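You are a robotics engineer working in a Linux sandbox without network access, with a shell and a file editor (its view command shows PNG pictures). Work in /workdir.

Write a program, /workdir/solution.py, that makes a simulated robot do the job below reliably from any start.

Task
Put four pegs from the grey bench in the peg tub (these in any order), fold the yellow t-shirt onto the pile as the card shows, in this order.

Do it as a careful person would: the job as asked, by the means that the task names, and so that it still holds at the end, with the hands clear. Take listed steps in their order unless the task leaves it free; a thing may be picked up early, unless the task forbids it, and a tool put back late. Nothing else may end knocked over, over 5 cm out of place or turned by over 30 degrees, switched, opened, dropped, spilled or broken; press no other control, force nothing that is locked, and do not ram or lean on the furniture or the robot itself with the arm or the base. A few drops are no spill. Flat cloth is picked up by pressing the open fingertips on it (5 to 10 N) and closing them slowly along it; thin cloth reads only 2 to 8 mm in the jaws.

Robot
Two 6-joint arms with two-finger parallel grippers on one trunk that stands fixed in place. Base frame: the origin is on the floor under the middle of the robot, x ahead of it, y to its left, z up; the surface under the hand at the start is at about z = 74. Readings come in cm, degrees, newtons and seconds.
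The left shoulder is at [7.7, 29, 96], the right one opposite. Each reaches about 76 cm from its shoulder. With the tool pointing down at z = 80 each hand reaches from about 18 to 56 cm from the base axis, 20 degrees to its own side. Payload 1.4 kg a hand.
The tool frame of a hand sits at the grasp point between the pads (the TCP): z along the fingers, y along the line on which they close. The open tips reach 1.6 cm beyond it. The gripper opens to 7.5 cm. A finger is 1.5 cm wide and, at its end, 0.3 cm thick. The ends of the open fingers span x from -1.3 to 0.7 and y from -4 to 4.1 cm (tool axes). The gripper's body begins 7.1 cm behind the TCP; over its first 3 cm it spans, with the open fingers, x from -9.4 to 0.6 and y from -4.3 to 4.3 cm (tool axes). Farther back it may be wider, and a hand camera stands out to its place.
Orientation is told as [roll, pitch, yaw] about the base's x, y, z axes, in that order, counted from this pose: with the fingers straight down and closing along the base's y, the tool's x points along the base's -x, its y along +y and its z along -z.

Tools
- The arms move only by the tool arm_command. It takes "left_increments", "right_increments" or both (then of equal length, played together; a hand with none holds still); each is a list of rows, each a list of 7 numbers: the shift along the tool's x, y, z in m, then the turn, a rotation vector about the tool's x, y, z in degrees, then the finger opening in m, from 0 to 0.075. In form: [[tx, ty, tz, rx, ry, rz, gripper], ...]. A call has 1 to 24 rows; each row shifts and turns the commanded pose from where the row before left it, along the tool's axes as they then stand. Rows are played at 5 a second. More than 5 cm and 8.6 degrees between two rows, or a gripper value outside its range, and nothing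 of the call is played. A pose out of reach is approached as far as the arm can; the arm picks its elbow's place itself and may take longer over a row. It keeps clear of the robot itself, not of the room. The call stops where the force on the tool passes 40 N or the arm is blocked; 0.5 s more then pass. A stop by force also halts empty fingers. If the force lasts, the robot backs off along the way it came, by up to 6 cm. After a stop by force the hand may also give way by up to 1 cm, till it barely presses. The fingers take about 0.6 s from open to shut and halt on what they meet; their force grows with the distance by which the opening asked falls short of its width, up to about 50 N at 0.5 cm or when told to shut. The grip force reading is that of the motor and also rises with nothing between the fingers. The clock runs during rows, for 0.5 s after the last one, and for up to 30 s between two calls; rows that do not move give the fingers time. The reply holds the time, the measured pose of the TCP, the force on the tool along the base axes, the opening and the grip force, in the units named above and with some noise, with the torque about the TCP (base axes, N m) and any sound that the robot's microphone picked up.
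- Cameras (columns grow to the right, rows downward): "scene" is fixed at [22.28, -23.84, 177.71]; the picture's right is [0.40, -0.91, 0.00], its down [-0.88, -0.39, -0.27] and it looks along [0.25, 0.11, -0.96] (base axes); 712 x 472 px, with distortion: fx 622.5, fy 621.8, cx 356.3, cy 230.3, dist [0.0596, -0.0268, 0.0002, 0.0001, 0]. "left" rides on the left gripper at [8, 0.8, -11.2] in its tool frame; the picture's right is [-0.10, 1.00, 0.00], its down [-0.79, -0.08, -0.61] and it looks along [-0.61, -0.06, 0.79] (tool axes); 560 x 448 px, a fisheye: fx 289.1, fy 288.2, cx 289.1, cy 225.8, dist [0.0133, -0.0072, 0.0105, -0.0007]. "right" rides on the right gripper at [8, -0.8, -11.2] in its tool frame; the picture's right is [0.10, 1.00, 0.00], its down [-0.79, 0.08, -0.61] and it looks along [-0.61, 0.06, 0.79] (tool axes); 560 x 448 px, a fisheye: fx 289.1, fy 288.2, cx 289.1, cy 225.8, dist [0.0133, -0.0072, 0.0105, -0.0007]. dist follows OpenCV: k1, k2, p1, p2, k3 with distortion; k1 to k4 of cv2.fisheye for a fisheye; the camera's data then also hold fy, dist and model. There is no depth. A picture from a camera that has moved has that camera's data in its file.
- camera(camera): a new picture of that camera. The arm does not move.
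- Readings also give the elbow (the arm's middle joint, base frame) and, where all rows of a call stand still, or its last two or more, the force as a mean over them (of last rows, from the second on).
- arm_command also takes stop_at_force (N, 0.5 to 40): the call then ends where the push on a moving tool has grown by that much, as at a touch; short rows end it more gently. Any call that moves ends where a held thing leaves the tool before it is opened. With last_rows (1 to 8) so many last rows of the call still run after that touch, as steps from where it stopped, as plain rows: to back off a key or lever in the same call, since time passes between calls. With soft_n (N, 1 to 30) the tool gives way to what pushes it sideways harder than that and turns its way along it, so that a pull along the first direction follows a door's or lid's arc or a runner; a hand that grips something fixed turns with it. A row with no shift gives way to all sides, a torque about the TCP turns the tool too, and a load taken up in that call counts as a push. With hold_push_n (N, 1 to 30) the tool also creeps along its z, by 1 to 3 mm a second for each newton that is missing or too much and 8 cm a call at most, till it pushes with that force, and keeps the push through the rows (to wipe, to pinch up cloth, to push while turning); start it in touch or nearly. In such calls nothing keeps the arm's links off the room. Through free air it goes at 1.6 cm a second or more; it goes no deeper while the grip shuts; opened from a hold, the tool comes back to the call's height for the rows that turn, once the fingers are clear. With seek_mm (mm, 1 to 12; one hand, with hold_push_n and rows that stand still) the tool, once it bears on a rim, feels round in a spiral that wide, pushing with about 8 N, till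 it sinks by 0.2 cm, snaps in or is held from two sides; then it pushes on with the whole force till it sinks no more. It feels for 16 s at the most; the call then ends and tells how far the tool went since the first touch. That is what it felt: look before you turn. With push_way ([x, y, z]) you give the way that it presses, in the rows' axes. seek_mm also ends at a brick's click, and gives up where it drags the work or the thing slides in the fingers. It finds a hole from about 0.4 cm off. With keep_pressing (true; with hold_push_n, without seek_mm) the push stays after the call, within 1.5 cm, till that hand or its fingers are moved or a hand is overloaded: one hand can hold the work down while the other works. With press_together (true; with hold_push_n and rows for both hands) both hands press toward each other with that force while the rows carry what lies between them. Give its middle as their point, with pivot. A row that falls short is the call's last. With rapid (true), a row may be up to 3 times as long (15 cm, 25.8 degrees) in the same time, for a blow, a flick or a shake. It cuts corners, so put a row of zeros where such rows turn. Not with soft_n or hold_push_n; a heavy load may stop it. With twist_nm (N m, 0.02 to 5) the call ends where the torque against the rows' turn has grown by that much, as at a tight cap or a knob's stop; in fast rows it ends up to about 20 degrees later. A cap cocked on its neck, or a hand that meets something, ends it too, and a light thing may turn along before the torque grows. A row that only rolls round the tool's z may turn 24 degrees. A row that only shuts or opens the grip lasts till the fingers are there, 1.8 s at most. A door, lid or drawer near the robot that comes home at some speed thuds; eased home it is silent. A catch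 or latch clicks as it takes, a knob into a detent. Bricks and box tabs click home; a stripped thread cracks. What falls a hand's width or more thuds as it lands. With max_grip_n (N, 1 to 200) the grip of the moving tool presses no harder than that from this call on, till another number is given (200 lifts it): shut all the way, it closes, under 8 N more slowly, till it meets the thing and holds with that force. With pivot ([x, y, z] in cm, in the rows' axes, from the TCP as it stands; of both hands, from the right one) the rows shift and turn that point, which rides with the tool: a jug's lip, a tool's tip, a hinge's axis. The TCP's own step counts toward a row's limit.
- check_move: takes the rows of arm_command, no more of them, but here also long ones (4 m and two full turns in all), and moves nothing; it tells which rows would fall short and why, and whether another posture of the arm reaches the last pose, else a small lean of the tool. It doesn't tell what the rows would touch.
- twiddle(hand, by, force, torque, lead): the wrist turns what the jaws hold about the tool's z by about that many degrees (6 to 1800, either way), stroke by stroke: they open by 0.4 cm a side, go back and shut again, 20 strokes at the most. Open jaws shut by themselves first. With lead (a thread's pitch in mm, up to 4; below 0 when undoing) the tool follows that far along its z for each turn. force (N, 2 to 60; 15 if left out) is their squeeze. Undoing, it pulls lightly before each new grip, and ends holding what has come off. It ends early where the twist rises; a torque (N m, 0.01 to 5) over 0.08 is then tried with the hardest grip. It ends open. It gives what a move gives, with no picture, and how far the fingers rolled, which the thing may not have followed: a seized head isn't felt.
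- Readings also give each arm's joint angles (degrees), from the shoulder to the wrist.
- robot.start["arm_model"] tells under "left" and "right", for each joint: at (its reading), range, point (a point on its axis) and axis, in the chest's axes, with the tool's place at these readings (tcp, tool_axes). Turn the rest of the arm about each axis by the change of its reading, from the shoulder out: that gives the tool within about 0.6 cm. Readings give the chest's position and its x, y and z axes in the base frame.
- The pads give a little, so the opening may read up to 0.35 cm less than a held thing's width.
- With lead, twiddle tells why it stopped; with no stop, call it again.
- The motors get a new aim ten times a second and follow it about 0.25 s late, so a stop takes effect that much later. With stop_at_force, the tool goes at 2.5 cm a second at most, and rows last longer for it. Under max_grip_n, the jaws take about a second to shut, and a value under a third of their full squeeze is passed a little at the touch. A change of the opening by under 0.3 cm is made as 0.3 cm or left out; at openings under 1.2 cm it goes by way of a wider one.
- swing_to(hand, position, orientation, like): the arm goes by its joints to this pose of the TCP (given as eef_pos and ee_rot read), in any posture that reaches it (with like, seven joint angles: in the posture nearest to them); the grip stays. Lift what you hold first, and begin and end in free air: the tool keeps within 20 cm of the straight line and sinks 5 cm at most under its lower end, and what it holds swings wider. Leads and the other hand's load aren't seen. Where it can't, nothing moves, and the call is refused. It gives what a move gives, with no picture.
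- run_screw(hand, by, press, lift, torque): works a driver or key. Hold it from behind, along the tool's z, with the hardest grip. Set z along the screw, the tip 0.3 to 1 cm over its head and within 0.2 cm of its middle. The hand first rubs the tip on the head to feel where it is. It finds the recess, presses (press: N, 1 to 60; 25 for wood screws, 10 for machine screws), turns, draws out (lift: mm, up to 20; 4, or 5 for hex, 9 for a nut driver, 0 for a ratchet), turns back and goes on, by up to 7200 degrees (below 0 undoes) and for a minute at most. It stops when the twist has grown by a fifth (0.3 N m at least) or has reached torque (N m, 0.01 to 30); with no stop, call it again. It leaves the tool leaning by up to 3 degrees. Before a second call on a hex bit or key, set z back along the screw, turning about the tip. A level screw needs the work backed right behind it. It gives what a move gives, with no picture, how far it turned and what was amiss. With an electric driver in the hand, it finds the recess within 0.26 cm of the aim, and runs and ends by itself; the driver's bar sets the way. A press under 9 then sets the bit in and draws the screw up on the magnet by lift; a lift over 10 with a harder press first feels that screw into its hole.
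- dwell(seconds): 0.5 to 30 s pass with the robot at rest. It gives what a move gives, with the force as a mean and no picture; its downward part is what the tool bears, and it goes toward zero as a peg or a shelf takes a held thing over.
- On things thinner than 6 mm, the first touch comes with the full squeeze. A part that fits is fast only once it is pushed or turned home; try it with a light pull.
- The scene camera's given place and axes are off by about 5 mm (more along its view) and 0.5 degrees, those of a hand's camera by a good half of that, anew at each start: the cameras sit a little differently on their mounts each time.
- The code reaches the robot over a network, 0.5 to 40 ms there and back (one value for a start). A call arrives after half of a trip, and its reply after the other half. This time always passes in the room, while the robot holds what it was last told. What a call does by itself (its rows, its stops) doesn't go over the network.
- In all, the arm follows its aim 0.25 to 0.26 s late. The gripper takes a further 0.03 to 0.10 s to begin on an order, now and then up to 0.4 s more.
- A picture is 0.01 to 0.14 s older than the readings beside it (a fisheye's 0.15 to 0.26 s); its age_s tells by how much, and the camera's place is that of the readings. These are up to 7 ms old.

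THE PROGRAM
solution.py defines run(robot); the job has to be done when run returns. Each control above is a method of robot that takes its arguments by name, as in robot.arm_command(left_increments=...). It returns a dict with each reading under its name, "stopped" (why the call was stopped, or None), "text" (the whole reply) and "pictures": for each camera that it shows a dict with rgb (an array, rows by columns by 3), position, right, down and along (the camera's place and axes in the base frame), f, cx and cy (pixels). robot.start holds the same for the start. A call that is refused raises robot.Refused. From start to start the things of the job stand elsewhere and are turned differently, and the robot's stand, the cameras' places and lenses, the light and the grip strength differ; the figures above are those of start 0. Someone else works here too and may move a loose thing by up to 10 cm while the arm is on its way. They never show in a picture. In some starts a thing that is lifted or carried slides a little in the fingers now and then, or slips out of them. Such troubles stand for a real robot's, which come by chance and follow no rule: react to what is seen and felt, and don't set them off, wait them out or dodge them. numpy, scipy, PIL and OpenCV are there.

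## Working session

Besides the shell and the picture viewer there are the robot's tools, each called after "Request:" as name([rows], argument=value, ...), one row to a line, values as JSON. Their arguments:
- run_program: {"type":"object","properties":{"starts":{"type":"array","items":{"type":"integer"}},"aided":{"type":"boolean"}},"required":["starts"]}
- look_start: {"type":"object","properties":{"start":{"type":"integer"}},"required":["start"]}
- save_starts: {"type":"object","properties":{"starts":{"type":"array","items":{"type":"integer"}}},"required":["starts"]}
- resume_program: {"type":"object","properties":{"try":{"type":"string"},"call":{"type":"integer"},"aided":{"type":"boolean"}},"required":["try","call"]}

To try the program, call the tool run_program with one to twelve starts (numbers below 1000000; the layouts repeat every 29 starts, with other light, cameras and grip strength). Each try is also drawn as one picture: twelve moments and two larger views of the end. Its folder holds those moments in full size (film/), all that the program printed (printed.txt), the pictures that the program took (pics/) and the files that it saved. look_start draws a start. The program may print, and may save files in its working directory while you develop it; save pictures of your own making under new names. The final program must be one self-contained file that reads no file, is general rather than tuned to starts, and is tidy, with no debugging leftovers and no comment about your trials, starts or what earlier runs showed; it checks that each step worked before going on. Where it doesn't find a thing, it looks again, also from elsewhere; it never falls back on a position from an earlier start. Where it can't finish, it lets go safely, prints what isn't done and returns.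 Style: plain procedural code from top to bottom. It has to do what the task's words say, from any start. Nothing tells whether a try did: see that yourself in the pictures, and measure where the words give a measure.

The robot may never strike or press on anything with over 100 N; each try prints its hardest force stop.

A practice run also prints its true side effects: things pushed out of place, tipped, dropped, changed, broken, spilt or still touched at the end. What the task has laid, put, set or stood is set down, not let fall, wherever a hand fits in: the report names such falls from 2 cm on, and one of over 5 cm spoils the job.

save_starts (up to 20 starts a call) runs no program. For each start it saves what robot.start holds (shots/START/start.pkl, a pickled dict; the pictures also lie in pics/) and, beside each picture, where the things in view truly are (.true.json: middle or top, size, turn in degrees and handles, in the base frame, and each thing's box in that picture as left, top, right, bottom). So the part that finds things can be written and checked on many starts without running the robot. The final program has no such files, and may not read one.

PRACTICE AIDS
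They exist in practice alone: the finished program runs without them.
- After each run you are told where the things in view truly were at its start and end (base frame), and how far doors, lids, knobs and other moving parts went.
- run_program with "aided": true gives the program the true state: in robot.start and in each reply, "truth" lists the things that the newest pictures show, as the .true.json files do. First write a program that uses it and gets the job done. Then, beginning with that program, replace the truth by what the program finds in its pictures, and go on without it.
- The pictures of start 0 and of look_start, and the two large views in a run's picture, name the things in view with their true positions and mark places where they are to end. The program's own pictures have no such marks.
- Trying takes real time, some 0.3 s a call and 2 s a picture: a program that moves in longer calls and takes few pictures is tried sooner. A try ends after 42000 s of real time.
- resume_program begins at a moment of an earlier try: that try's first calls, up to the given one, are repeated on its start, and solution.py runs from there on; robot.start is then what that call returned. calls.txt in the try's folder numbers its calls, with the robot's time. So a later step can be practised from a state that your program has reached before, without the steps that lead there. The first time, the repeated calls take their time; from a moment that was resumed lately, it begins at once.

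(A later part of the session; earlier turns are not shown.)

```bash
cd /workdir; cat src/d_pegs.py; cat dev/hooks.py; cat dev/mk.sh
```

```text
# ---------------------------------------------------------------- the pegs and their tub

def drop_ways(hand, held, axes, yaw, count, shift=(0, 1.1), solver=tilted):
    """Postures over the tub and in it that lay the peg level, for grips with the TCP this far from under the peg."""
    facing = bearing(hand, state["tub"])
    spot = at(placed(vec(shift) * (1, (-1) ** count), state["tub"], facing)[0], BENCH + (1.7 if count else 0.8))
    spin = turned(UP * (facing - yaw)[..., None])
    tcp = spot + (spin @ held[..., None])[..., 0]
    return np.stack([solver(hand, tcp + height * UP, spin @ axes) for height in (5, 0)], -2)


def grip_places(pegs):
    """The three best places for the pads on the first of these pegs, clear of the others, and their costs."""
    (peg, angle), *others = pegs
    shift, aside = choices((0, 1.3, -1.3, 2.4, -2.4), (0, 0.7, -0.7))
    pads = placed(np.stack([shift, aside], 1), peg, angle)
    cost = 6 * abs(shift) + 15 * abs(aside)
    tips = placed(np.stack(choices((-0.7, 0.7), (-2, 2)), 1), pads, angle)
    for other in others:
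        spine = placed(np.stack(choices(np.linspace(-3.2, 3.2, 9), 0), 1), *other)
        cost += 40 * short_of(norm(tips[:, :, None] - spine).min((1, 2)), 1.6)
    best = np.argsort(cost)[:3]
    return pads[best], cost[best]


def plan_peg(hand, pegs, count):
    """The cost of the best grip on the first peg, postures over and at it, the opening, and the grip for drop_ways."""
    peg, angle = pegs[0]
    flip, twist, lean, side, which = choices((0, 180), (0, 15, -15, 30, -30, 45, -45), np.arange(-48, 49, 4),
                                             (0, 10, -10, 20, -20), range(3))
    pads, cost = (values[which.astype(int)] for values in grip_places(pegs))
    yaw = angle + flip + twist
    axes = turned(at(unit(yaw), 0) * side[:, None]) @ tool(yaw, lean)
    opening = PEG_OPENING + 0.05 * abs(twist)
    tcp = at(pads - axes[:, :2, 2], BENCH + 0.3 + tip_drop(axes, opening))
    held = tcp - at(peg + ((pads - peg) @ unit(angle + 90))[:, None] * unit(angle + 90), BENCH)
    ways = np.concatenate([np.stack([solve(hand, tcp + height * UP, axes) for height in (4, 0)], 1),
                           drop_ways(hand, held, axes, yaw, count, solver=solve)], 1)
    on_cloth = np.max([depth(state["shirt"])[cell(pads + way * unit(yaw + 90))] for way in (-2, 2)], 0)
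    cost += 0.6 * abs(twist) + 0.3 * abs(lean) + 1.2 * abs(side) + 10 * np.clip(on_cloth + 1, 0, 2)
    cost += 15 * short_of(headroom(hand, ways).min(1), 0.5) + 0.5 * short_of(ways[..., 2], 45).max(1)
    best = np.nan_to_num(cost, nan=np.inf).argmin()
    return np.nan_to_num(cost[best], nan=np.inf), ways[best, :2], opening[best], (held[best], axes[best], yaw[best])


def pegs_near(place):
    """A finder for the peg that lies at a place, followed by the others in view."""
    def find(view):
        pegs = sorted(find_pegs(view) + find_pegs(view, pairs=True), key=lambda peg: norm(peg[0] - place))
        return pegs if pegs and norm(pegs[0][0] - place) < 3 else None
    return find


def stow_peg(peg, count):
    """Take the peg that was seen here and lay it in the tub, which holds so many already."""
    hand = min(HANDS, key=lambda hand: plan_peg(hand, [peg], count)[0] - 20 * (hand == state.get("peg_hand")))
    state["peg_hand"] = hand
    pegs = seek(hand, pegs_near(peg[0]), peg[0], "a peg")
    cost, (over, down), opening, held = plan_peg(hand, pegs, count)
    log("peg", hand, *pegs[0], cost, [t["centre"] for t in true("peg") if norm(t["centre"][:2] - peg[0]) < 3])  #dev
    if cost > 190:
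        raise Trouble("a peg is out of reach")
    travel({hand: over}, opening=opening)
    move({hand: [down]}, step=2, rest=1)
    grip([hand], 0)
    if width(hand) < 1.0:
        grip([hand], opening)
        press({hand: shifted(hand, down, -1.1 * UP)}, 0.9)
        down = shifted(hand, aim_joints(hand), UP)
        move({hand: [down]})
        grip([hand], 0)
    log("took", width(hand), lag(hand))  #dev
    if not 1.0 < width(hand) < 3.6:
        raise Trouble("a peg was missed")
    move({hand: [over]})
    try:
        state["tub"] = seek(hand, find_tub, state["tub"], "the tub")
        log("tub", state["tub"], width(hand), [t["centre"] for t in true("peg tub")])  #dev
        map_things()
        above, inside = drop_ways(hand, *held, count)
        if width(hand) < 1.0 or np.isnan([above, inside]).any():
            raise Trouble("a peg could not be brought to the tub")
        travel({hand: above})
    except Trouble:
        if width(hand) > 1.0:
            travel({hand: over})
            move({hand: [down]}, step=2)
        raise
    for shift in ((0, -1.1), (-1.2, 0), (1.2, 0), (0, 2.2), None):
        move({hand: [inside]}, step=2, rest=2)
        log("drop", lag(hand))  #dev
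        if lag(hand)[2] < 1.2 or shift is None:
            break
        ways = drop_ways(hand, *held, count, shift)
        if not np.isnan(ways).any():
            move({hand: [above]}, {hand: ways[:1]})
            above, inside = ways
    grip([hand], width(hand) + 0.9, rest=1)
    move({hand: [above]}, step=3)


def loose_pegs(views, pairs):
    """The pegs that these pictures show on the bench, those seen most often first."""
    seen = [peg for view in views for peg in find_pegs(view, pairs) if state["free_of_tub"][cell(peg[0])] > -1]
    pegs = []
    while seen:
        groups = [[other for other in seen if norm(other[0] - peg[0]) < 2] for peg in seen]
        best = max(range(len(seen)), key=lambda k: len(groups[k]))
        if len(groups[best]) > 1:
            pegs.append(seen[best])
        seen = [peg for peg in seen if norm(peg[0] - seen[best][0]) >= 2]
    return pegs


def stow_pegs(views):
    """Put the pegs in the tub, and look again till none is left on the bench."""
    count = 0
    for again in range(6):
        pegs = loose_pegs(views, pairs=False)
        if count < PEGS and not pegs:
            pegs = loose_pegs(views, pairs=True)
        log("pegs", count, *[peg[0] for peg in pegs])  #dev
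        if count >= PEGS and not pegs:
            return
        count = min(count, max(PEGS - len(pegs), 0))
        for peg in pegs:
            try:
                stow_peg(peg, count)
                count += 1
            except Trouble as trouble:
                log("trouble", trouble)  #dev
                let_go()
        tub = state["tub"]
        views = sweep("left", (25, -10, -45)) + sweep("right", (50, 15, -20) if again % 2 else (35, 0))
        views += views_of(nearest_hand(tub), tub, ((100, 0, 0), (100, 60, 0)))
    raise Trouble("not all four pegs are in the tub")


def plan_slide(hand, goal):
    """Postures that hold the tub by its rim on its way to this place: on the bench, just off it, and over it."""
    round_by, flip, side, lean = choices(np.arange(0, 360, 15), (90, -90), (0, 10, 20), np.arange(-48, 49, 6))
    axes = turned(at(unit(round_by + 90), 0) * side[:, None]) @ tool(round_by + flip, lean)
    rim = at((TUB_RADIUS - 0.3) * unit(round_by), BENCH + TUB_HEIGHT - 1.2) - 0.5 * axes[..., 2]
    tcp = at(np.linspace(state["tub"], goal, 5), 0) + rim[:, None]
    ways = np.stack([solve(hand, tcp + height * UP, axes[:, None]) for height in (0, 0.7, 5)], 1)
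    able = ~np.isnan(ways).any((1, 2, 3))
    cost = (0.5 * abs(lean) + abs(side - 6) + np.clip(40 - ways[..., 2], 0, None).max((1, 2)))[able]
    cost[headroom(hand, ways[able]).min((1, 2)) < 0.3] = np.inf
    return ways[able][cost.argmin()] if np.isfinite(cost).any() else None


def slide_tub(goals, costs):
    """Take the tub by its rim to the cheapest of these places that it can go to."""
    room = np.minimum(state["free_of_tub"], -depth(state["shirt"]))[cell(np.linspace(state["tub"], goals, 12, axis=1))]
    clear = room.min(1) > min(room[0, 0], TUB_RADIUS + 1) - 1
    options = [(costs[k] + 0.1 * far, hand, goals[k]) for k in np.flatnonzero(clear) for hand in HANDS
               for far in [max(norm(place - BASE[hand][:2]) for place in (goals[k], state["tub"]))] if far < 71]
    for _, hand, goal in sorted(options, key=lambda option: option[0])[:40]:
        if plan_slide(hand, goal) is not None:
            state["tub"] = seek(hand, find_tub, state["tub"], "the tub")
            ways = plan_slide(hand, goal)
            if ways is not None:
                break
    else:
        raise Trouble("the tub has no free way")
    down, carried, over = ways
    travel({hand: over[0]}, opening=3.2)
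    move({hand: down[:1]}, step=2, rest=1)
    grip([hand], 0, rest=2, max_grip_n=20)
    log("rim", hand, width(hand), state["tub"], goal, down[0])  #dev
    try:
        move({hand: carried[:1]}, {hand: carried[1:]}, {hand: [(down[-1] + carried[-1]) / 2]}, step=2.5, rest=1)
    finally:
        grip([hand], 2, rest=1, max_grip_n=200)
        state["tub"] = state["tub"] + (aim_point(hand) - pose_of(hand, down[0])[0])[:2]
        rise([hand], 6)
        map_things()
        state["tub"] = seek(hand, find_tub, state["tub"], "the tub")
        map_things()


def clear_tub_from(area):
    """Set the tub aside, away from the pile, if it stands near this area."""
    away = -depth(area)
    far = np.min([norm(GRID - BASE[hand][:2]) for hand in HANDS], 0)
    cost = 0.1 * norm(GRID - state["home"]) - 0.15 * norm(GRID - state["pile"][:2]) - np.minimum(away, 20)
    cost += 0.6 * short_of(-far, -60) + 2 * short_of(-far, -67) + short_of(far, 28) + 1.5 * short_of(away, TUB_RADIUS + 6)
    goals = GRID[::4, ::4][state["free_of_tub"][::4, ::4] > TUB_RADIUS + 1.5]
    for _ in range(2):
        better = goals[cost[cell(goals)] < cost[cell(state["tub"])] - 3]
        if away[cell(state["tub"])] > TUB_RADIUS + 7 or not len(better):
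            return
        try:
            slide_tub(better, cost[cell(better)])
        except Trouble as trouble:
            log("trouble", trouble)  #dev
            return


def put_tub_back():
    goals = np.vstack([state["home"], GRID[::8, ::8][state["free_of_tub"][::8, ::8] > TUB_RADIUS + 1]])
    for attempt in range(5):
        state["tub"] = seek(nearest_hand(state["tub"]), find_tub, state["tub"], "the tub")
        off = norm(state["tub"] - state["home"])
        if off < 2.5 + 0.5 * attempt:
            return
        better = goals[norm(goals - state["home"]) < off - 1]
        slide_tub(better, norm(better - state["home"]))
    raise Trouble("the tub is not back in its place")


import time, pickle, zlib, traceback
T0 = time.time()
CALLS = [0]
LIMIT = 7200


def log(*a):
    with open('log.txt', 'a') as f:
        print(f"{CALLS[0]}:{state['reply'].get('time', 0):.0f}/{time.time()-T0:.0f}", *[str(np.round(x, 1).tolist()).replace(', ', ',') if isinstance(x, (np.ndarray, np.floating, float)) else x for x in a], file=f)


def true(name):
    return [t for t in state.get('truth') or state['reply'].get('truth') or [] if t['name'] == name]


def keep(colours):
    state['kept'] = n = state.get('kept', 0) + 1
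    t = (true('yellow t-shirt') or [{}])[0]
    log('seen', n, 'area', int(state['shirt'].sum() * CELL ** 2), t.get('lies_open'), t.get('top_z'))
    with open(f'top{n:02d}.pkl', 'wb') as f:
        f.write(zlib.compress(pickle.dumps((np.clip(np.exp(colours) * 130, 0, 255).astype(np.uint8), state['shirt'], t, CALLS[0]))))


def checkpoint(name):
    log('checkpoint', name)
    with open(f'ck_{name}.pkl', 'wb') as f:
        f.write(zlib.compress(pickle.dumps({k: (v.astype(np.float16) if k == 'card' else v) for k, v in state.items() if k not in ('robot', 'reply', 'views', 'heights', 'free', 'free_of_tub', 'obstacles')})))


class Counted:
    def __init__(s, robot): s.r = robot; s.start = robot.start; s.Refused = robot.Refused
    def __getattr__(s, name):
        def call(**k):
            CALLS[0] += 1
            if time.time() - T0 > LIMIT: raise TimeoutError
            return getattr(s.r, name)(**k)
        return call


def tell(tag):
    log(tag, *[(n[7:11], np.round(t['centre'], 1).tolist(), t.get('yaw'), t.get('top_z'), t.get('corners')) for n in ('folded green t-shirt', 'folded blue t-shirt', 'yellow t-shirt') for t in true(n)])
#!/bin/bash
# mk.sh [extra dev files...] : src/*.py + hooks + extras -> solution.py
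cd /workdir; cat src/*.py dev/hooks.py $(for e in "$@"; do echo dev/$e.py; done) > solution.py; python3 -c "import ast;ast.parse(open('solution.py').read())"; date
```

```bash
cd /workdir; sed -n 1,300p src/e_cloth.py
```

```text
# ---------------------------------------------------------------- handling cloth

def see_shirt(z=BENCH + 0.4):
    """Look till the whole shirt has been seen; keep its top view and give its colours."""
    views, targets = [], [GRID[state["shirt"]].mean(0)]
    ground = (depth(state["bench"]) > -1.5) | (depth(closed(state["bench"], 15)) > 0) & (state["card"] < 5)
    for attempt in range(5):
        stands = ((110, 0, 0), (102, 0, 0), (102, 50, 0), (102, -50, 0))
        views += itertools.islice(views_of(nearest_hand(targets[-1]), targets[-1], stands), 1)
        found = []
        if views:
            colours, quality = mosaic(views, z)
            found = patches(closed(coloured(colours, "yellow") & ground & (quality > 0), 0.4), 60)
        if not found:
            views += sweep("left", (5, -40)) + sweep("right", (-50, -5, 40))
            continue
        unseen = [GRID[patch].mean(0) for patch in patches(rim_of(found[0], 0, 1.5) & ground & (quality < 0.22), 0.5)]
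        unseen = [place for place in unseen if norm(place - targets).min() > 4]
        if not unseen:
            break
        targets.append(unseen[0])
    if not found:
        raise Trouble("the shirt is not on the bench")
    printed = (depth(found[0]) > -4) & ground & (colours[..., 2] - colours[..., 0] > 0.3) & (state["obstacles"] > 2)
    state["shirt"] = opened(ndimage.binary_fill_holes(found[0] | closed(printed | found[0], 0.6)), 0.4)
    state["shirt"] = patches(state["shirt"], 0)[0]
    keep(colours)  #dev
    return colours


def corners_of(mask):
    """The convex corners of a mask: their places, the headings that lead into them, and their angles."""
    edge = ndimage.gaussian_filter1d(outline(mask), 1.5, axis=0, mode="wrap")
    before, after = (np.roll(edge, shift, 0) - edge for shift in (10, -10))
    angle = abs(wrap(heading(before) - heading(after)))
    angle[~mask[cell(edge + (before + after) / 2)]] = 180
    sharp = (angle == ndimage.minimum_filter1d(angle, 25, mode="wrap")) & (angle < 140)
    return edge[sharp], heading(before + after)[sharp], angle[sharp]


def pinch_options(hand, spot, yaw, fussy, period):
    """Costs and postures (over and on the cloth) of the pinches with level fingertips at a spot, the cheapest first.

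    They close across about this yaw; with a period of 360 it also matters which finger is on which side.
    """
    turn, lean = choices(np.arange(-180, 180, 10), np.arange(-45, 53, 3))
    axes = tool(yaw + turn, lean)
    tcp = at(spot - 1.6 * axes[:, :2, 2], BENCH + tip_drop(axes, PINCH))
    ways = np.stack([solve(hand, tcp + height * UP, axes) for height in (3.5, -PRESS)], 1)
    cost = 0.05 * abs(ways[:, 1, 5]) + 0.5 * abs(lean) + 0.5 * np.clip(35 - ways[:, 0, 2], 0, None)
    cost += fussy * abs(wrap(turn, period))
    able = np.flatnonzero((headroom(hand, ways).min(1) > -0.5) & (fussy * abs(wrap(turn, period)) < 46))
    order = able[np.argsort(cost[able])]
    return cost[order], ways[order]


def level_yaw(hand, joints):
    return heading(pose_of(hand, joints)[1][:, 1]) - 90


def plan_pinches(spots, yaws, fussy=0.3, period=180):
    """Postures of the best pinches for these hands at their spots; None if there are none."""
    options = {hand: pinch_options(hand, spots[hand], yaws[hand], fussy, period) for hand in spots}
    if not all(len(costs) for costs, _ in options.values()):
        return None
    if len(spots) == 1:
        return {hand: ways[0] for hand, (_, ways) in options.items()}
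    costs = options["left"][0][:, None] + options["right"][0]
    order = np.argsort(costs, None)[:12000]
    for some in np.array_split(order, len(order) // 600 + 1):
        ways = {hand: options[hand][1][k] for hand, k in zip(HANDS, np.unravel_index(some, costs.shape))}
        apart = gap(ways).min(1) > 3
        if apart.any():
            return {hand: ways[hand][apart.argmax()] for hand in HANDS}


def shifted(hand, joints, shift):
    """These postures with the TCP shifted, where the arm can do that."""
    tcp, axes = pose_of(hand, joints)
    moved = tilted(hand, tcp + shift, axes)
    return np.where(np.isnan(moved), joints, moved)


def seen_shift(hand, spot, z):
    """How far this hand sees the shirt's outline round a spot off from where the top view has it."""
    colours, quality = top_view(snapshot(hand), z)
    near = (norm(GRID - spot) < 9) & (depth(quality > 0.1) > 0.5)
    edge = GRID[near & (abs(depth(closed(coloured(colours, "yellow"), 0.4))) < 0.2)]
    shifts = np.stack(choices(*[np.arange(-2, 2.1, CELL)] * 2), 1)
    misfit = abs(depth(state["shirt"])[cell(edge - shifts[:, None])]).clip(0, 1.5).sum(1)
    return shifts[(misfit / max(len(edge), 30) + 0.08 * norm(shifts)).argmin()]


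def approach(plans, opening, z=BENCH + 0.5):
    """Bring the hands over their pinches and let each check its place by its own camera; give the shifts found."""
    high = {hand: shifted(hand, plans[hand][0], 6 * UP) for hand in plans}
    if len(plans) == 2 and gap(high) < 2.5:
        high = {hand: plans[hand][0] for hand in plans}
    travel(high, opening=0)
    shifts = {hand: at(seen_shift(hand, pose_of(hand, plans[hand][1])[0][:2], z), 0) for hand in plans}
    log("shifts", *shifts.values())  #dev
    for hand in plans:
        plans[hand] = shifted(hand, plans[hand], shifts[hand])
    move({hand: [plans[hand][0]] for hand in plans}, opening=opening, rest=1)
    return shifts


def press(goals, deep, harder=dict.fromkeys(HANDS, 0)):
    """Go down to these postures, and trim them till the fingertips bear on the cloth as hard as they should.

    An arm is the stiffer the nearer it works to its base, and so is told to go less deep there.
    """
    far = {hand: norm(pose_of(hand, goals[hand])[0][:2] - BASE[hand][:2]) for hand in goals}
    wanted = {hand: (deep + harder[hand]) * np.clip((far[hand] / 46) ** 2, 0.55, 1) for hand in goals}
    off = {hand: deep - wanted[hand] for hand in goals}
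    for _ in range(4):
        goals = {hand: shifted(hand, goals[hand], UP * np.clip(off[hand], -0.7, 0.7)) for hand in goals}
        try:
            move({hand: [goals[hand]] for hand in goals}, step=2, rest=1)
        except Trouble:
            wanted = {hand: 0.7 * wanted[hand] for hand in goals}
            off = dict.fromkeys(goals, 0.6)
            continue
        off = {hand: lag(hand)[2] - wanted[hand] for hand in goals}
        log("press", *[np.r_[lag(hand), wanted[hand], state["reply"][hand + "_wrist_force"][2]] for hand in goals])  #dev
        if max(map(abs, off.values())) < 0.35:
            return


def pinch(plans, opening=PINCH):
    """Press the open fingertips on the cloth and close them, harder and again where they come up empty."""
    empty = list(plans)
    for attempt in range(3):
        harder = {hand: 0.3 * attempt + 0.08 * min(state["misses"][hand], 3) for hand in empty}
        press({hand: plans[hand][1] for hand in empty}, PRESS, harder)
        grip(empty, 0)
        log("shut", *[round(width(hand), 2) for hand in plans])  #dev
        empty = [hand for hand in plans if width(hand) < 0.11]
        if not empty:
            return
        state["misses"].update({hand: state["misses"][hand] + 1 for hand in empty})
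        move({hand: [plans[hand][0]] for hand in empty}, opening=opening + 0.7 * (attempt + 1))
    raise Trouble("the cloth could not be pinched")


def release(hands, opening=PINCH):
    grip(hands, opening, rest=1)
    rise(hands, 6)


def yaw_of(hand):
    """The yaw of a hand, as postures takes it."""
    joints = aim_joints(hand)
    tcp, axes = pose_of(hand, joints)
    facing = bearing(hand, tcp)
    tilt = np.degrees(np.arctan2(axes[:2, 2] @ unit(facing), -axes[2, 2]))
    return heading(axes[:, 1] @ tool(facing, tilt) @ DOWN) + facing - 90


def carry(paths, yaws, step=4.6, rest=0):
    """Take the hands along these lists of points, in step, turning them evenly to these yaws."""
    ways = {}
    for hand, path in paths.items():
        facing = bearing(hand, path)
        first = wrap(yaw_of(hand) - bearing(hand, aim_point(hand)))
        rolls = np.linspace(first, np.clip(wrap(yaws[hand] - facing[-1]), -105, 105), len(path) + 1)[1:]
        ways[hand] = postures(hand, path, facing + rolls)
        for share, margin in ((1, -0.7), (0.5, -0.7), (0, -0.7), (0, -2)):
            others = postures(hand, path, facing + rolls * share, margin)
            ways[hand] = np.where(np.isnan(ways[hand]), others, ways[hand])
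    both = {hand: ways.get(hand, aim_joints(hand)) for hand in HANDS}
    if gap(both).min() < -1:
        log("carry", gap(both), *[np.c_[paths[h], ways[h]] for h in paths])  #dev
        raise Trouble("the hands cannot take the cloth that way")
    move(ways, step=step, rest=rest)
    if not all(map(holds, paths)):
        raise Trouble("the cloth slipped")


def strain(hand, points):
    """How hard it is for a hand to work at these places on the bench: zero where it is easy."""
    far = norm(points - BASE[hand][:2])
    near_robot = np.clip(25 - points[..., 0], 0, None) * (abs(points[..., 1]) < 60)
    return 0.1 * np.clip(far - 56, 0, None) ** 2 + 3 * np.clip(far - 67, 0, None) + 0.3 * near_robot ** 2


def sampled(headings, count=6000):
    """Places on the bench, spread evenly, each with one of these headings."""
    draw = np.random.default_rng(0)
    places = GRID[(state["free_of_tub"] > 1) & (norm(GRID) < 85)]
    return places[draw.integers(len(places), size=count)], draw.choice(headings, count)


def lay_path(end, trail, run, height):
    """Points from this high and this far toward the trailing heading down to the end of a lay."""
    shares = np.linspace(1, 0, 7)
    return at(end[:, None] + (run[:, None] * shares)[..., None] * unit(trail)[:, None],
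              BENCH + 2.3 + height[:, None] * shares)


def best_lay(paths, cost):
    """Of the lays with these paths for the hands, the index of the cheapest that the arms can follow."""
    order = np.argsort(cost)
    for some in np.array_split(order[:1200], 8):
        ways = {hand: postures(hand, paths[hand][some], bearing(hand, paths[hand][some])) for hand in paths}
        able = np.all([~np.isnan(way).any((1, 2)) for way in ways.values()], 0)
        if len(ways) == 2:
            able &= gap(ways).min(1) > 2
        if able.any():
            return some[able.argmax()]
    raise Trouble("there is no room to lay the shirt out")


def hold_points(middles, trail, span):
    """Where the left and the right hand are, this far apart across the trailing heading, round these middles."""
    across = at(unit(90 + wrap(trail, 180)), 0)[..., None, :] * span / 2
    return {"left": middles + across, "right": middles - across}


def lift_to(points, yaws):
    """Lift the cloth, upward first and then over, till the hands are at these points."""
    shares = np.linspace(0, 1, 7)[1:, None] ** vec(1.6, 1.6, 0.9)
    carry({hand: aim_point(hand) + (points[hand] - aim_point(hand)) * shares for hand in points}, yaws)


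def stretch():
    """Draw the hands apart till the cloth between them is taut; give the span that it has."""
    for _ in range(16):
        across = aim_point("left") - aim_point("right")
        way = across / norm(across)
        held_back = (lag("right") - lag("left")) @ way
        log("span", norm(across), held_back)  #dev
        if held_back > 1.7 or norm(across) > 56:
            break
        carry({hand: (aim_point(hand) + way * side)[None] for hand, side in zip(HANDS, (1.5, -1.5))},
              {hand: yaw_of(hand) for hand in HANDS}, rest=1)
    return norm(across) - held_back - 0.5


def plan_strip(hand, way):
    """A path for one hand that draws what hangs from it into a strip trailing about this way, both ends in reach."""
    end, trail = sampled(ALL_ROUND, 30000)
    off = abs(wrap(trail - way))
    run = np.resize(vec(68, 60, 52), len(end))
    paths = lay_path(end, trail, run, np.full(len(end), 51))
    room = state["free"][cell(placed(np.stack(choices(np.linspace(0, 48, 7), (-5, 5)), 1), end, trail))]
    cost = short_of(room, 5).sum(1) - 0.05 * np.minimum(room.min(1), 12) + 0.03 * off + 0.15 * short_of(-off, -40)
    cost += short_of(state["free"][cell(paths[:, 0])], 4) - 0.1 * run
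    tips = end, end + 48 * unit(trail)
    cost += np.min([strain("left", left) + strain("right", right) for left, right in (tips, tips[::-1])], 0)
    cost += strain(hand, end) + 99 * (norm(paths[:, 0, :2] - BASE[hand][:2]) > 66)
    best = best_lay({hand: paths}, cost)
    log("strip", hand, end[best], trail[best], run[best], cost[best])  #dev
    return paths[best]


def lay_strip(hand, path):
    lift_to({hand: path[0]}, {hand: bearing(hand, path[0])})
    carry({hand: path[1:]}, {hand: bearing(hand, path[-1])})
    release([hand])
    state.update(shirt=norm(GRID - path[4, :2]) < 5, held=path[-1:, :2], way=path[0, 1] - path[-1, 1])


def let_go():
    """Free the hands: lay down what hangs from them, open them and lift them clear."""
    for _ in range(4):
        hanging = sorted((hand for hand in HANDS if holds(hand) and aim_point(hand)[2] > BENCH + 4), key=width)[-1:]
        try:
            for hand in HANDS:
                if hand not in hanging:
                    release([hand], min(max(width(hand) + 1, 2.5), 7.5))
            for hand in hanging:
                park(OTHER[hand])
                lay_strip(hand, plan_strip(hand, 90 if hand == "left" else -90))
            return
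        except Trouble as trouble:
            log("trouble letting go", trouble)  #dev
            continue


# ---------------------------------------------------------------- spreading the shirt

def plan_spread():
    """Where to spread the shirt for folding: the middle of its hem and the heading of its collar."""
    hem, collar = sampled(np.arange(150, 231, 2.5), 60000)

    def points(*marks):
        return placed(vec(*marks, *(vec(*marks) * (1, -1))), hem, collar)

    body = points((0, 2), (0, 7), (0, 11), (0, 15.5), (14, 15.5))
    sleeves, neck = points((26, 18), (34, 19)), points((LENGTH, 6))
    cost = 3 * short_of(state["free_of_tub"][cell(np.concatenate([body, sleeves], 1))], 2).sum(1)
    cost += 0.4 * short_of(state["free_of_tub"][cell(neck)], 2).sum(1) + 0.25 * abs(collar - 180)
    for_tub = state["free_of_tub"][cell(placed(vec((-6, -25), (0, -27), (10, -28)), hem, collar))].max(1)
    cost += 2 * short_of(for_tub, TUB_RADIUS + 2)
    cost += 0.5 * short_of(state["obstacles"][cell(points((26, 22), (34, 24)))], 4).sum(1)
    cost += 2 * short_of(sleeves[:, 1::2, 0], 22).sum(1) + 0.3 * short_of(neck[..., 0], 21).sum(1)
    cost += 1.5 * short_of(points((31, 0))[:, 0, 1], -5)
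    for hand, corner in zip(HANDS[::-1], np.swapaxes(points((1.4, 6)), 0, 1)):
        far = norm(corner - BASE[hand][:2])
```

```bash
cd /workdir; sed -n 300,570p src/e_cloth.py
```

```text
        far = norm(corner - BASE[hand][:2])
        cost += 0.015 * short_of(-far, -56) ** 2 + 0.5 * short_of(-far, -63.5) + 6 * short_of(-far, -66.5)
    best = cost.argmin()
    log("spread at", hem[best], collar[best], cost[best])  #dev
    return hem[best], collar[best]


def work_area(hem, collar):
    """The cells that a shirt spread here covers, and those between it and the pile."""
    shirt = placed(vec((0, -16), (0, 16), (26, -18), (34, -25), (LENGTH, -20), (LENGTH, 30)), hem, collar)
    return covered(np.vstack([shirt, placed(vec((14, 0), (-14, 0)), state["pile"][:2], state["pile"][2])]))


def brink_from(place, way):
    """How far the bench goes on from this place toward this heading."""
    steps = np.arange(15, 70, 0.5)
    return steps[state["bench"][cell(place + steps[:, None] * unit(way))].argmin()]


def plan_hem_lay():
    """Middles between the hands that lay the hanging shirt in its place, over the bench's edge if there is room."""
    hem, collar = state["spread"]
    brink = brink_from(hem, collar)
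    if (hem + brink * unit(collar))[0] > PLATE[0] + 7:
        along, height = vec((brink + 4, 49), (brink + 4, 33), (brink + 3, 17), (brink - 3, 12), (brink * 0.65, 8),
                            (brink * 0.35, 5), (2.7, 2.3)).T
    else:
        run = min((hem[0] - PLATE[0] - 2) / -unit(collar)[0], LENGTH + 5)
        along, height = np.vstack([(run, 49), np.linspace((run, min(run + 1, 44)), (2, 2.3), 7)]).T
    return at(hem + along[:, None] * unit(collar), BENCH + height), collar


def plan_lay(span):
    """Middles between the hands that lay out what hangs between them toward the robot; and where it trails."""
    end, trail = sampled(np.arange(-60, 61, 5.0), 15000)
    run = np.resize(vec(39, 36, 33), len(end))
    middles = lay_path(end, trail, run, run)
    sheet = np.stack(choices(np.linspace(0, 32, 5), np.linspace(-1, 1, 5)), 1)
    sheet[:, 1] *= np.interp(sheet[:, 0], (0, 32), (span / 2 + 2, 17))
    cost = short_of(state["free"][cell(placed(sheet, end, trail))], 3.5).sum(1) + 0.02 * abs(trail) - 0.3 * run
    cost += short_of(state["free"][cell(placed(vec((0, -12), (0, 0), (0, 12)), middles[:, 0, :2], trail))], 1).sum(1)
    for along, width_there in ((0, span), (30, 26)):
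        for hand, points in hold_points(at(end + along * unit(trail), 0)[:, None], trail, width_there).items():
            cost += strain(hand, points[:, 0, :2])
    paths = hold_points(middles, trail, span)
    cost += sum(2 * short_of(-norm(paths[hand][:, 0, :2] - BASE[hand][:2]), -64) for hand in HANDS)
    best = best_lay(paths, cost)
    log("lay two", span, end[best], trail[best], run[best], cost[best])  #dev
    return middles[best], trail[best]


def smooth_out(yaw):
    """Set both pinches down and open them outward, so that the fingertips draw the pleats flat."""
    spots = {hand: aim_point(hand)[:2] + 1.6 * pose_of(hand, aim_joints(hand))[1][:2, 2] for hand in HANDS}
    landings = plan_pinches(spots, dict.fromkeys(HANDS, yaw), fussy=2, period=360)
    if landings:
        move({hand: [shifted(hand, landings[hand][1], 0.2 * UP)] for hand in HANDS}, step=2, rest=1)
        apart = at(2.2 * unit(heading(spots["left"] - spots["right"])), 0)
        move({hand: [shifted(hand, aim_joints(hand), side * apart)] for hand, side in zip(HANDS, (1, -1))},
             step=0.8, opening=PINCH, rest=1)


def lay_by_two(plans, likely_hem):
    """Hang the shirt from two pinches, draw it taut and lay it out: in its place for folding if they hold the hem.

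    Gives the kind of lay that it was.
    """
    span = norm(pose_of("left", plans["left"][1])[0] - pose_of("right", plans["right"][1])[0])
    middles, trail = plan_hem_lay() if likely_hem else plan_lay(max(span, 40))
    approach(plans, PINCH)
    pinch(plans)
    hang = hold_points(middles, trail, max(span - 4, 20))
    lift_to({hand: hang[hand][0] for hand in HANDS}, dict.fromkeys(HANDS, wrap(trail, 180)))
    span = stretch()
    by_hem = BREADTH - 8 < span < BREADTH + (4.5 if likely_hem else -1)
    log("taut", span, by_hem)  #dev
    middles, trail = plan_hem_lay() if by_hem else plan_lay(span)
    paths, yaws = hold_points(middles, trail, span), dict.fromkeys(HANDS, wrap(trail, 180))
    lift_to({hand: paths[hand][0] for hand in HANDS}, yaws)
    carry({hand: paths[hand][1:] for hand in HANDS}, yaws, step=3.2 if by_hem else 4.6)
    if by_hem:
        smooth_out(wrap(trail, 180))
    release(HANDS)
    state["shirt"] = norm(GRID - middles[-1, :2] - 18 * unit(trail)) < 5
    state["held"] = np.array([paths[hand][-1, :2] for hand in HANDS])
    return "hem" if by_hem else "pair"


def lay_by_one(spots, yaws, ways):
    """Lay the shirt as a strip from the first of these spots that can be pinched, if possible by a single layer."""
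    tried = 0
    for spot, yaw, way in zip(spots, yaws, ways):
        options = {hand: pinch_options(hand, spot, yaw, 0.2, 180) for hand in HANDS}
        hand = min(HANDS, key=lambda hand: options[hand][0].min(initial=np.inf))
        if not len(options[hand][0]):
            continue
        plans, path = {hand: options[hand][1][0]}, plan_strip(hand, way)
        park(OTHER[hand])
        approach(plans, PINCH)
        pinch(plans)
        tried += 1
        if width(hand) < 0.65 or tried == 2:
            lay_strip(hand, path)
            return
        release([hand])
    raise Trouble("no corner of the shirt could be pinched")


def find_hem():
    """The middle of the hem, the heading from it toward the collar, and its length, if the hem lies open."""
    places, _, _ = corners_of(state["shirt"])
    inside = depth(state["shirt"])
    best = 1, None
    for first, second in itertools.permutations(places, 2):
        span, middle, collar = norm(second - first), (first + second) / 2, heading(second - first) + 90
        if BREADTH - 6 < span < BREADTH + 3:
            edge = np.stack(choices(0, np.linspace(-0.5, 0.5, 13) * span), 1)
            sides = [np.stack(choices(np.arange(2, 15, 2), side * span / 2), 1) for side in (-1, 1)]
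            edge, *sides = (abs(inside[cell(placed(line, middle, collar))]) for line in (edge, *sides))
            filled = inside[cell(middle + 9 * unit(collar))] > 6
            score = 4 - edge.max() - min(side.mean() for side in sides) - 0.4 * max(side.mean() for side in sides)
            if filled and score > best[0]:
                best = score, (middle, collar, span)
    log("hem", best[0])  #dev
    return best[1]


def shows_print(colours, hem, collar):
    """Whether the print shows on the chest of a shirt with the middle of its hem here."""
    along, across = ((GRID - hem) @ unit(collar + turn) for turn in (0, 90))
    chest = (along > 15) & (along < 26) & (abs(across) < 8) & (depth(state["shirt"]) > 1.5)
    return (chest & (colours[..., 2] > colours[..., 0])).sum() * CELL ** 2 > 5


def lies_flat(hem, collar):
    """Whether the shirt covers its whole shape, as far as that is on the bench, with both sleeves out."""
    half = np.vstack([np.stack(choices(np.arange(6, 35, 2), np.arange(0, 15, 2)), 1),
                      [[2, 0], [2, 6], [2, 13], [32, 16.3], [38.5, 0], [39, 6]]])
    shape = np.vstack([half, half * (1, -1)])
    where = cell(placed(shape, hem, collar))
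    along, across = ((GRID[state["shirt"]] - hem) @ unit(collar + turn) for turn in (0, 90))
    stray = (along < -3) | (along < 20) & (abs(across) > 17.5) | (along > LENGTH + 3)
    log("flat", shape[~state["shirt"][where] & state["bench"][where]][:6], stray.sum())  #dev
    return (state["shirt"][where] | ~state["bench"][where] | (GRID_X[where] < PLATE[0] + 5)).all() and stray.sum() * CELL ** 2 < 2


def plan_pair(spots, yaws, fussy=0.3, period=180):
    """Pinches for the left and the right hand at these spots; None if the hands would have to cross or cannot."""
    if abs(wrap(heading(spots[0] - spots[1]) - 90)) < 65:
        return plan_pinches(dict(zip(HANDS, spots)), dict(zip(HANDS, yaws)), fussy, period)


def pair_at(corners, pairs):
    """Pinches at the first of these pairs of corners that the hands can take; None if there is none."""
    places, inward, _ = corners
    for pair in pairs[:6]:
        order = sorted(pair, key=lambda k: -places[k, 1])
        plans = plan_pair(places[order] + 2.3 * unit(inward[order]), inward[order])
        if plans:
            log("pair", places[order])  #dev
            return plans


def pairs_to_take(places, least):
    """Pairs of these corners, the best first: those that may be the hem's, and those that open the shirt further.

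    The hem is a straight edge that trailed in the last lay. The ends of a strip must be this far apart.
    """
    held, inside, hems, others = state["held"], depth(state["shirt"]), {}, {}
    trailing = abs((places - held[0]) @ unit(heading(held[-1] - held[0]) + 90))
    for new, old in itertools.permutations(range(len(places)), 2):
        span, off = norm(places[new] - places[old]), norm(held - places[old]).min()
        edge = inside[cell(np.linspace(places[new], places[old], 15))]
        if len(held) == 1 and span > least:
            others[new, old] = span
        elif len(held) == 2 and trailing[new] > 12 and off < 8 and span > 20:
            others[new, old] = trailing[new] - 0.3 * off + 0.3 * span
        elif len(held) == 2 and trailing[new] > trailing[old] > 13 and 22.5 < span < 34 and abs(edge - 1.8).max() < 2.4:
            hems[new, old] = trailing[new] + trailing[old]
    return [sorted(pairs, key=pairs.get, reverse=True) for pairs in (hems, others)]


def lay_by_a_corner(lays):
    """Lay the shirt from the corner that trailed last time, or else from a sharp and near one.

    Strips go to and fro, so that each end keeps to its own side.
    """
    places, inward, angles = corners_of(state["shirt"])
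    cost = angles + norm(places) + 5 * np.minimum(strain("left", places), strain("right", places))
    if len(state["held"]):
        cost -= 5 * norm(places[:, None] - state["held"]).min(1)
    elif len(lays) > 1:
        cost += 40 * np.random.default_rng(len(lays)).random(len(cost))
    order = np.argsort(cost)
    way = 90 if lays[-1] in ("strip", "turn") and state["way"] < 0 else -90
    lay_by_one(places[order] + 2.3 * unit(inward[order]), inward[order], itertools.repeat(way))
    return "strip"


def lay_open_shirt(hem, collar, face_up):
    """Lay an open shirt anew, each hand taking a corner of the side that is its own once the shirt lies face down.

    Where the hands would have to cross for that, one corner is first taken to its own side, and the rest trails.
    """
    sides = vec(1, -1) if face_up else vec(-1, 1)
    inner = GRID[depth(state["shirt"]) > 1.6]
    corners = [inner[(inner @ unit(collar + 135 * side)).argmax()] for side in sides]
    sleeves = [hem + station * unit(collar) + (outer - 2) * unit(collar + 90 * side)
               for side in sides for outer, station in [widest(hem, collar, side, np.arange(22, 38.0))]]
    spots, yaws = np.array(corners + sleeves), collar - np.r_[45 * sides, 90 * sides]
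    for pair in ([2, 3], [0, 3], [2, 1]):
        plans = plan_pair(spots[pair], yaws[pair])
        if plans:
            log("known pair", pair, spots[pair])  #dev
            return lay_by_two(plans, False)
    lay_by_one(spots, yaws, (-90, 90, -90, 90))
    return "turn"


def lay_anew(colours, lays):
    """Lay the shirt in the way that suits how it lies after these kinds of lay; give the kind of this one."""
    area = state["shirt"].sum() * CELL ** 2
    if lays[-1] == "hem" and area > 950:
        return lay_open_shirt(*state["spread"], shows_print(colours, *state["spread"]))
    found = find_hem() if lays[-1] in ("hem", "pair") else None
    if found:
        hem, collar, span = found
        face_up = shows_print(colours, hem, collar)
        spots = placed(vec((1, 1.9 - span / 2), (1, span / 2 - 1.9)), hem, collar)
        plans = None if face_up else plan_pair(spots, [collar - 180] * 2, 1, 360)
        log("face up", face_up, collar, bool(plans))  #dev
        if plans:
            return lay_by_two(plans, True)
        if face_up or area > 950:
            return lay_open_shirt(hem, collar, face_up)
    if len(state["held"]):
        corners = corners_of(state["shirt"])
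        sure = lays[-1] == "turn" or lays[-3:] == ["strip"] * 3
        hems, others = pairs_to_take(corners[0], 34 if sure else 40 if lays[-2:] == ["strip"] * 2 else 44)
        plans = pair_at(corners, hems) if lays[-1] == "pair" and lays[-2] in ("pair", "hem") else None
        if plans:
            return lay_by_two(plans, True)
        plans = pair_at(corners, others) if lays[-4:] != ["pair"] * 4 and (area > 400 or sure) else None
        if plans:
            return lay_by_two(plans, False)
    return lay_by_a_corner(lays)


def spread_shirt():
    """Open the shirt, corner by corner, till it lies flat and face down; give the middle of its hem and its heading."""
    state["held"], lays = np.zeros((0, 2)), ["none"]
    for _ in range(40):
        try:
            colours = see_shirt()
            if lays[-1] == "hem":
                hem, collar = middle_line(*state["spread"], {1: BREADTH / 2, -1: BREADTH / 2})
                if lies_flat(hem, collar) and not shows_print(colours, hem, collar):
                    return hem, collar
            lays.append(lay_anew(colours, lays))
        except Trouble as trouble:
            log("trouble", trouble)  #dev
            state["held"] = np.zeros((0, 2))
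            lays.append("none")
            let_go()
            if lays[-6:] == ["none"] * 6:
                raise
    raise Trouble("the shirt could not be spread")
```

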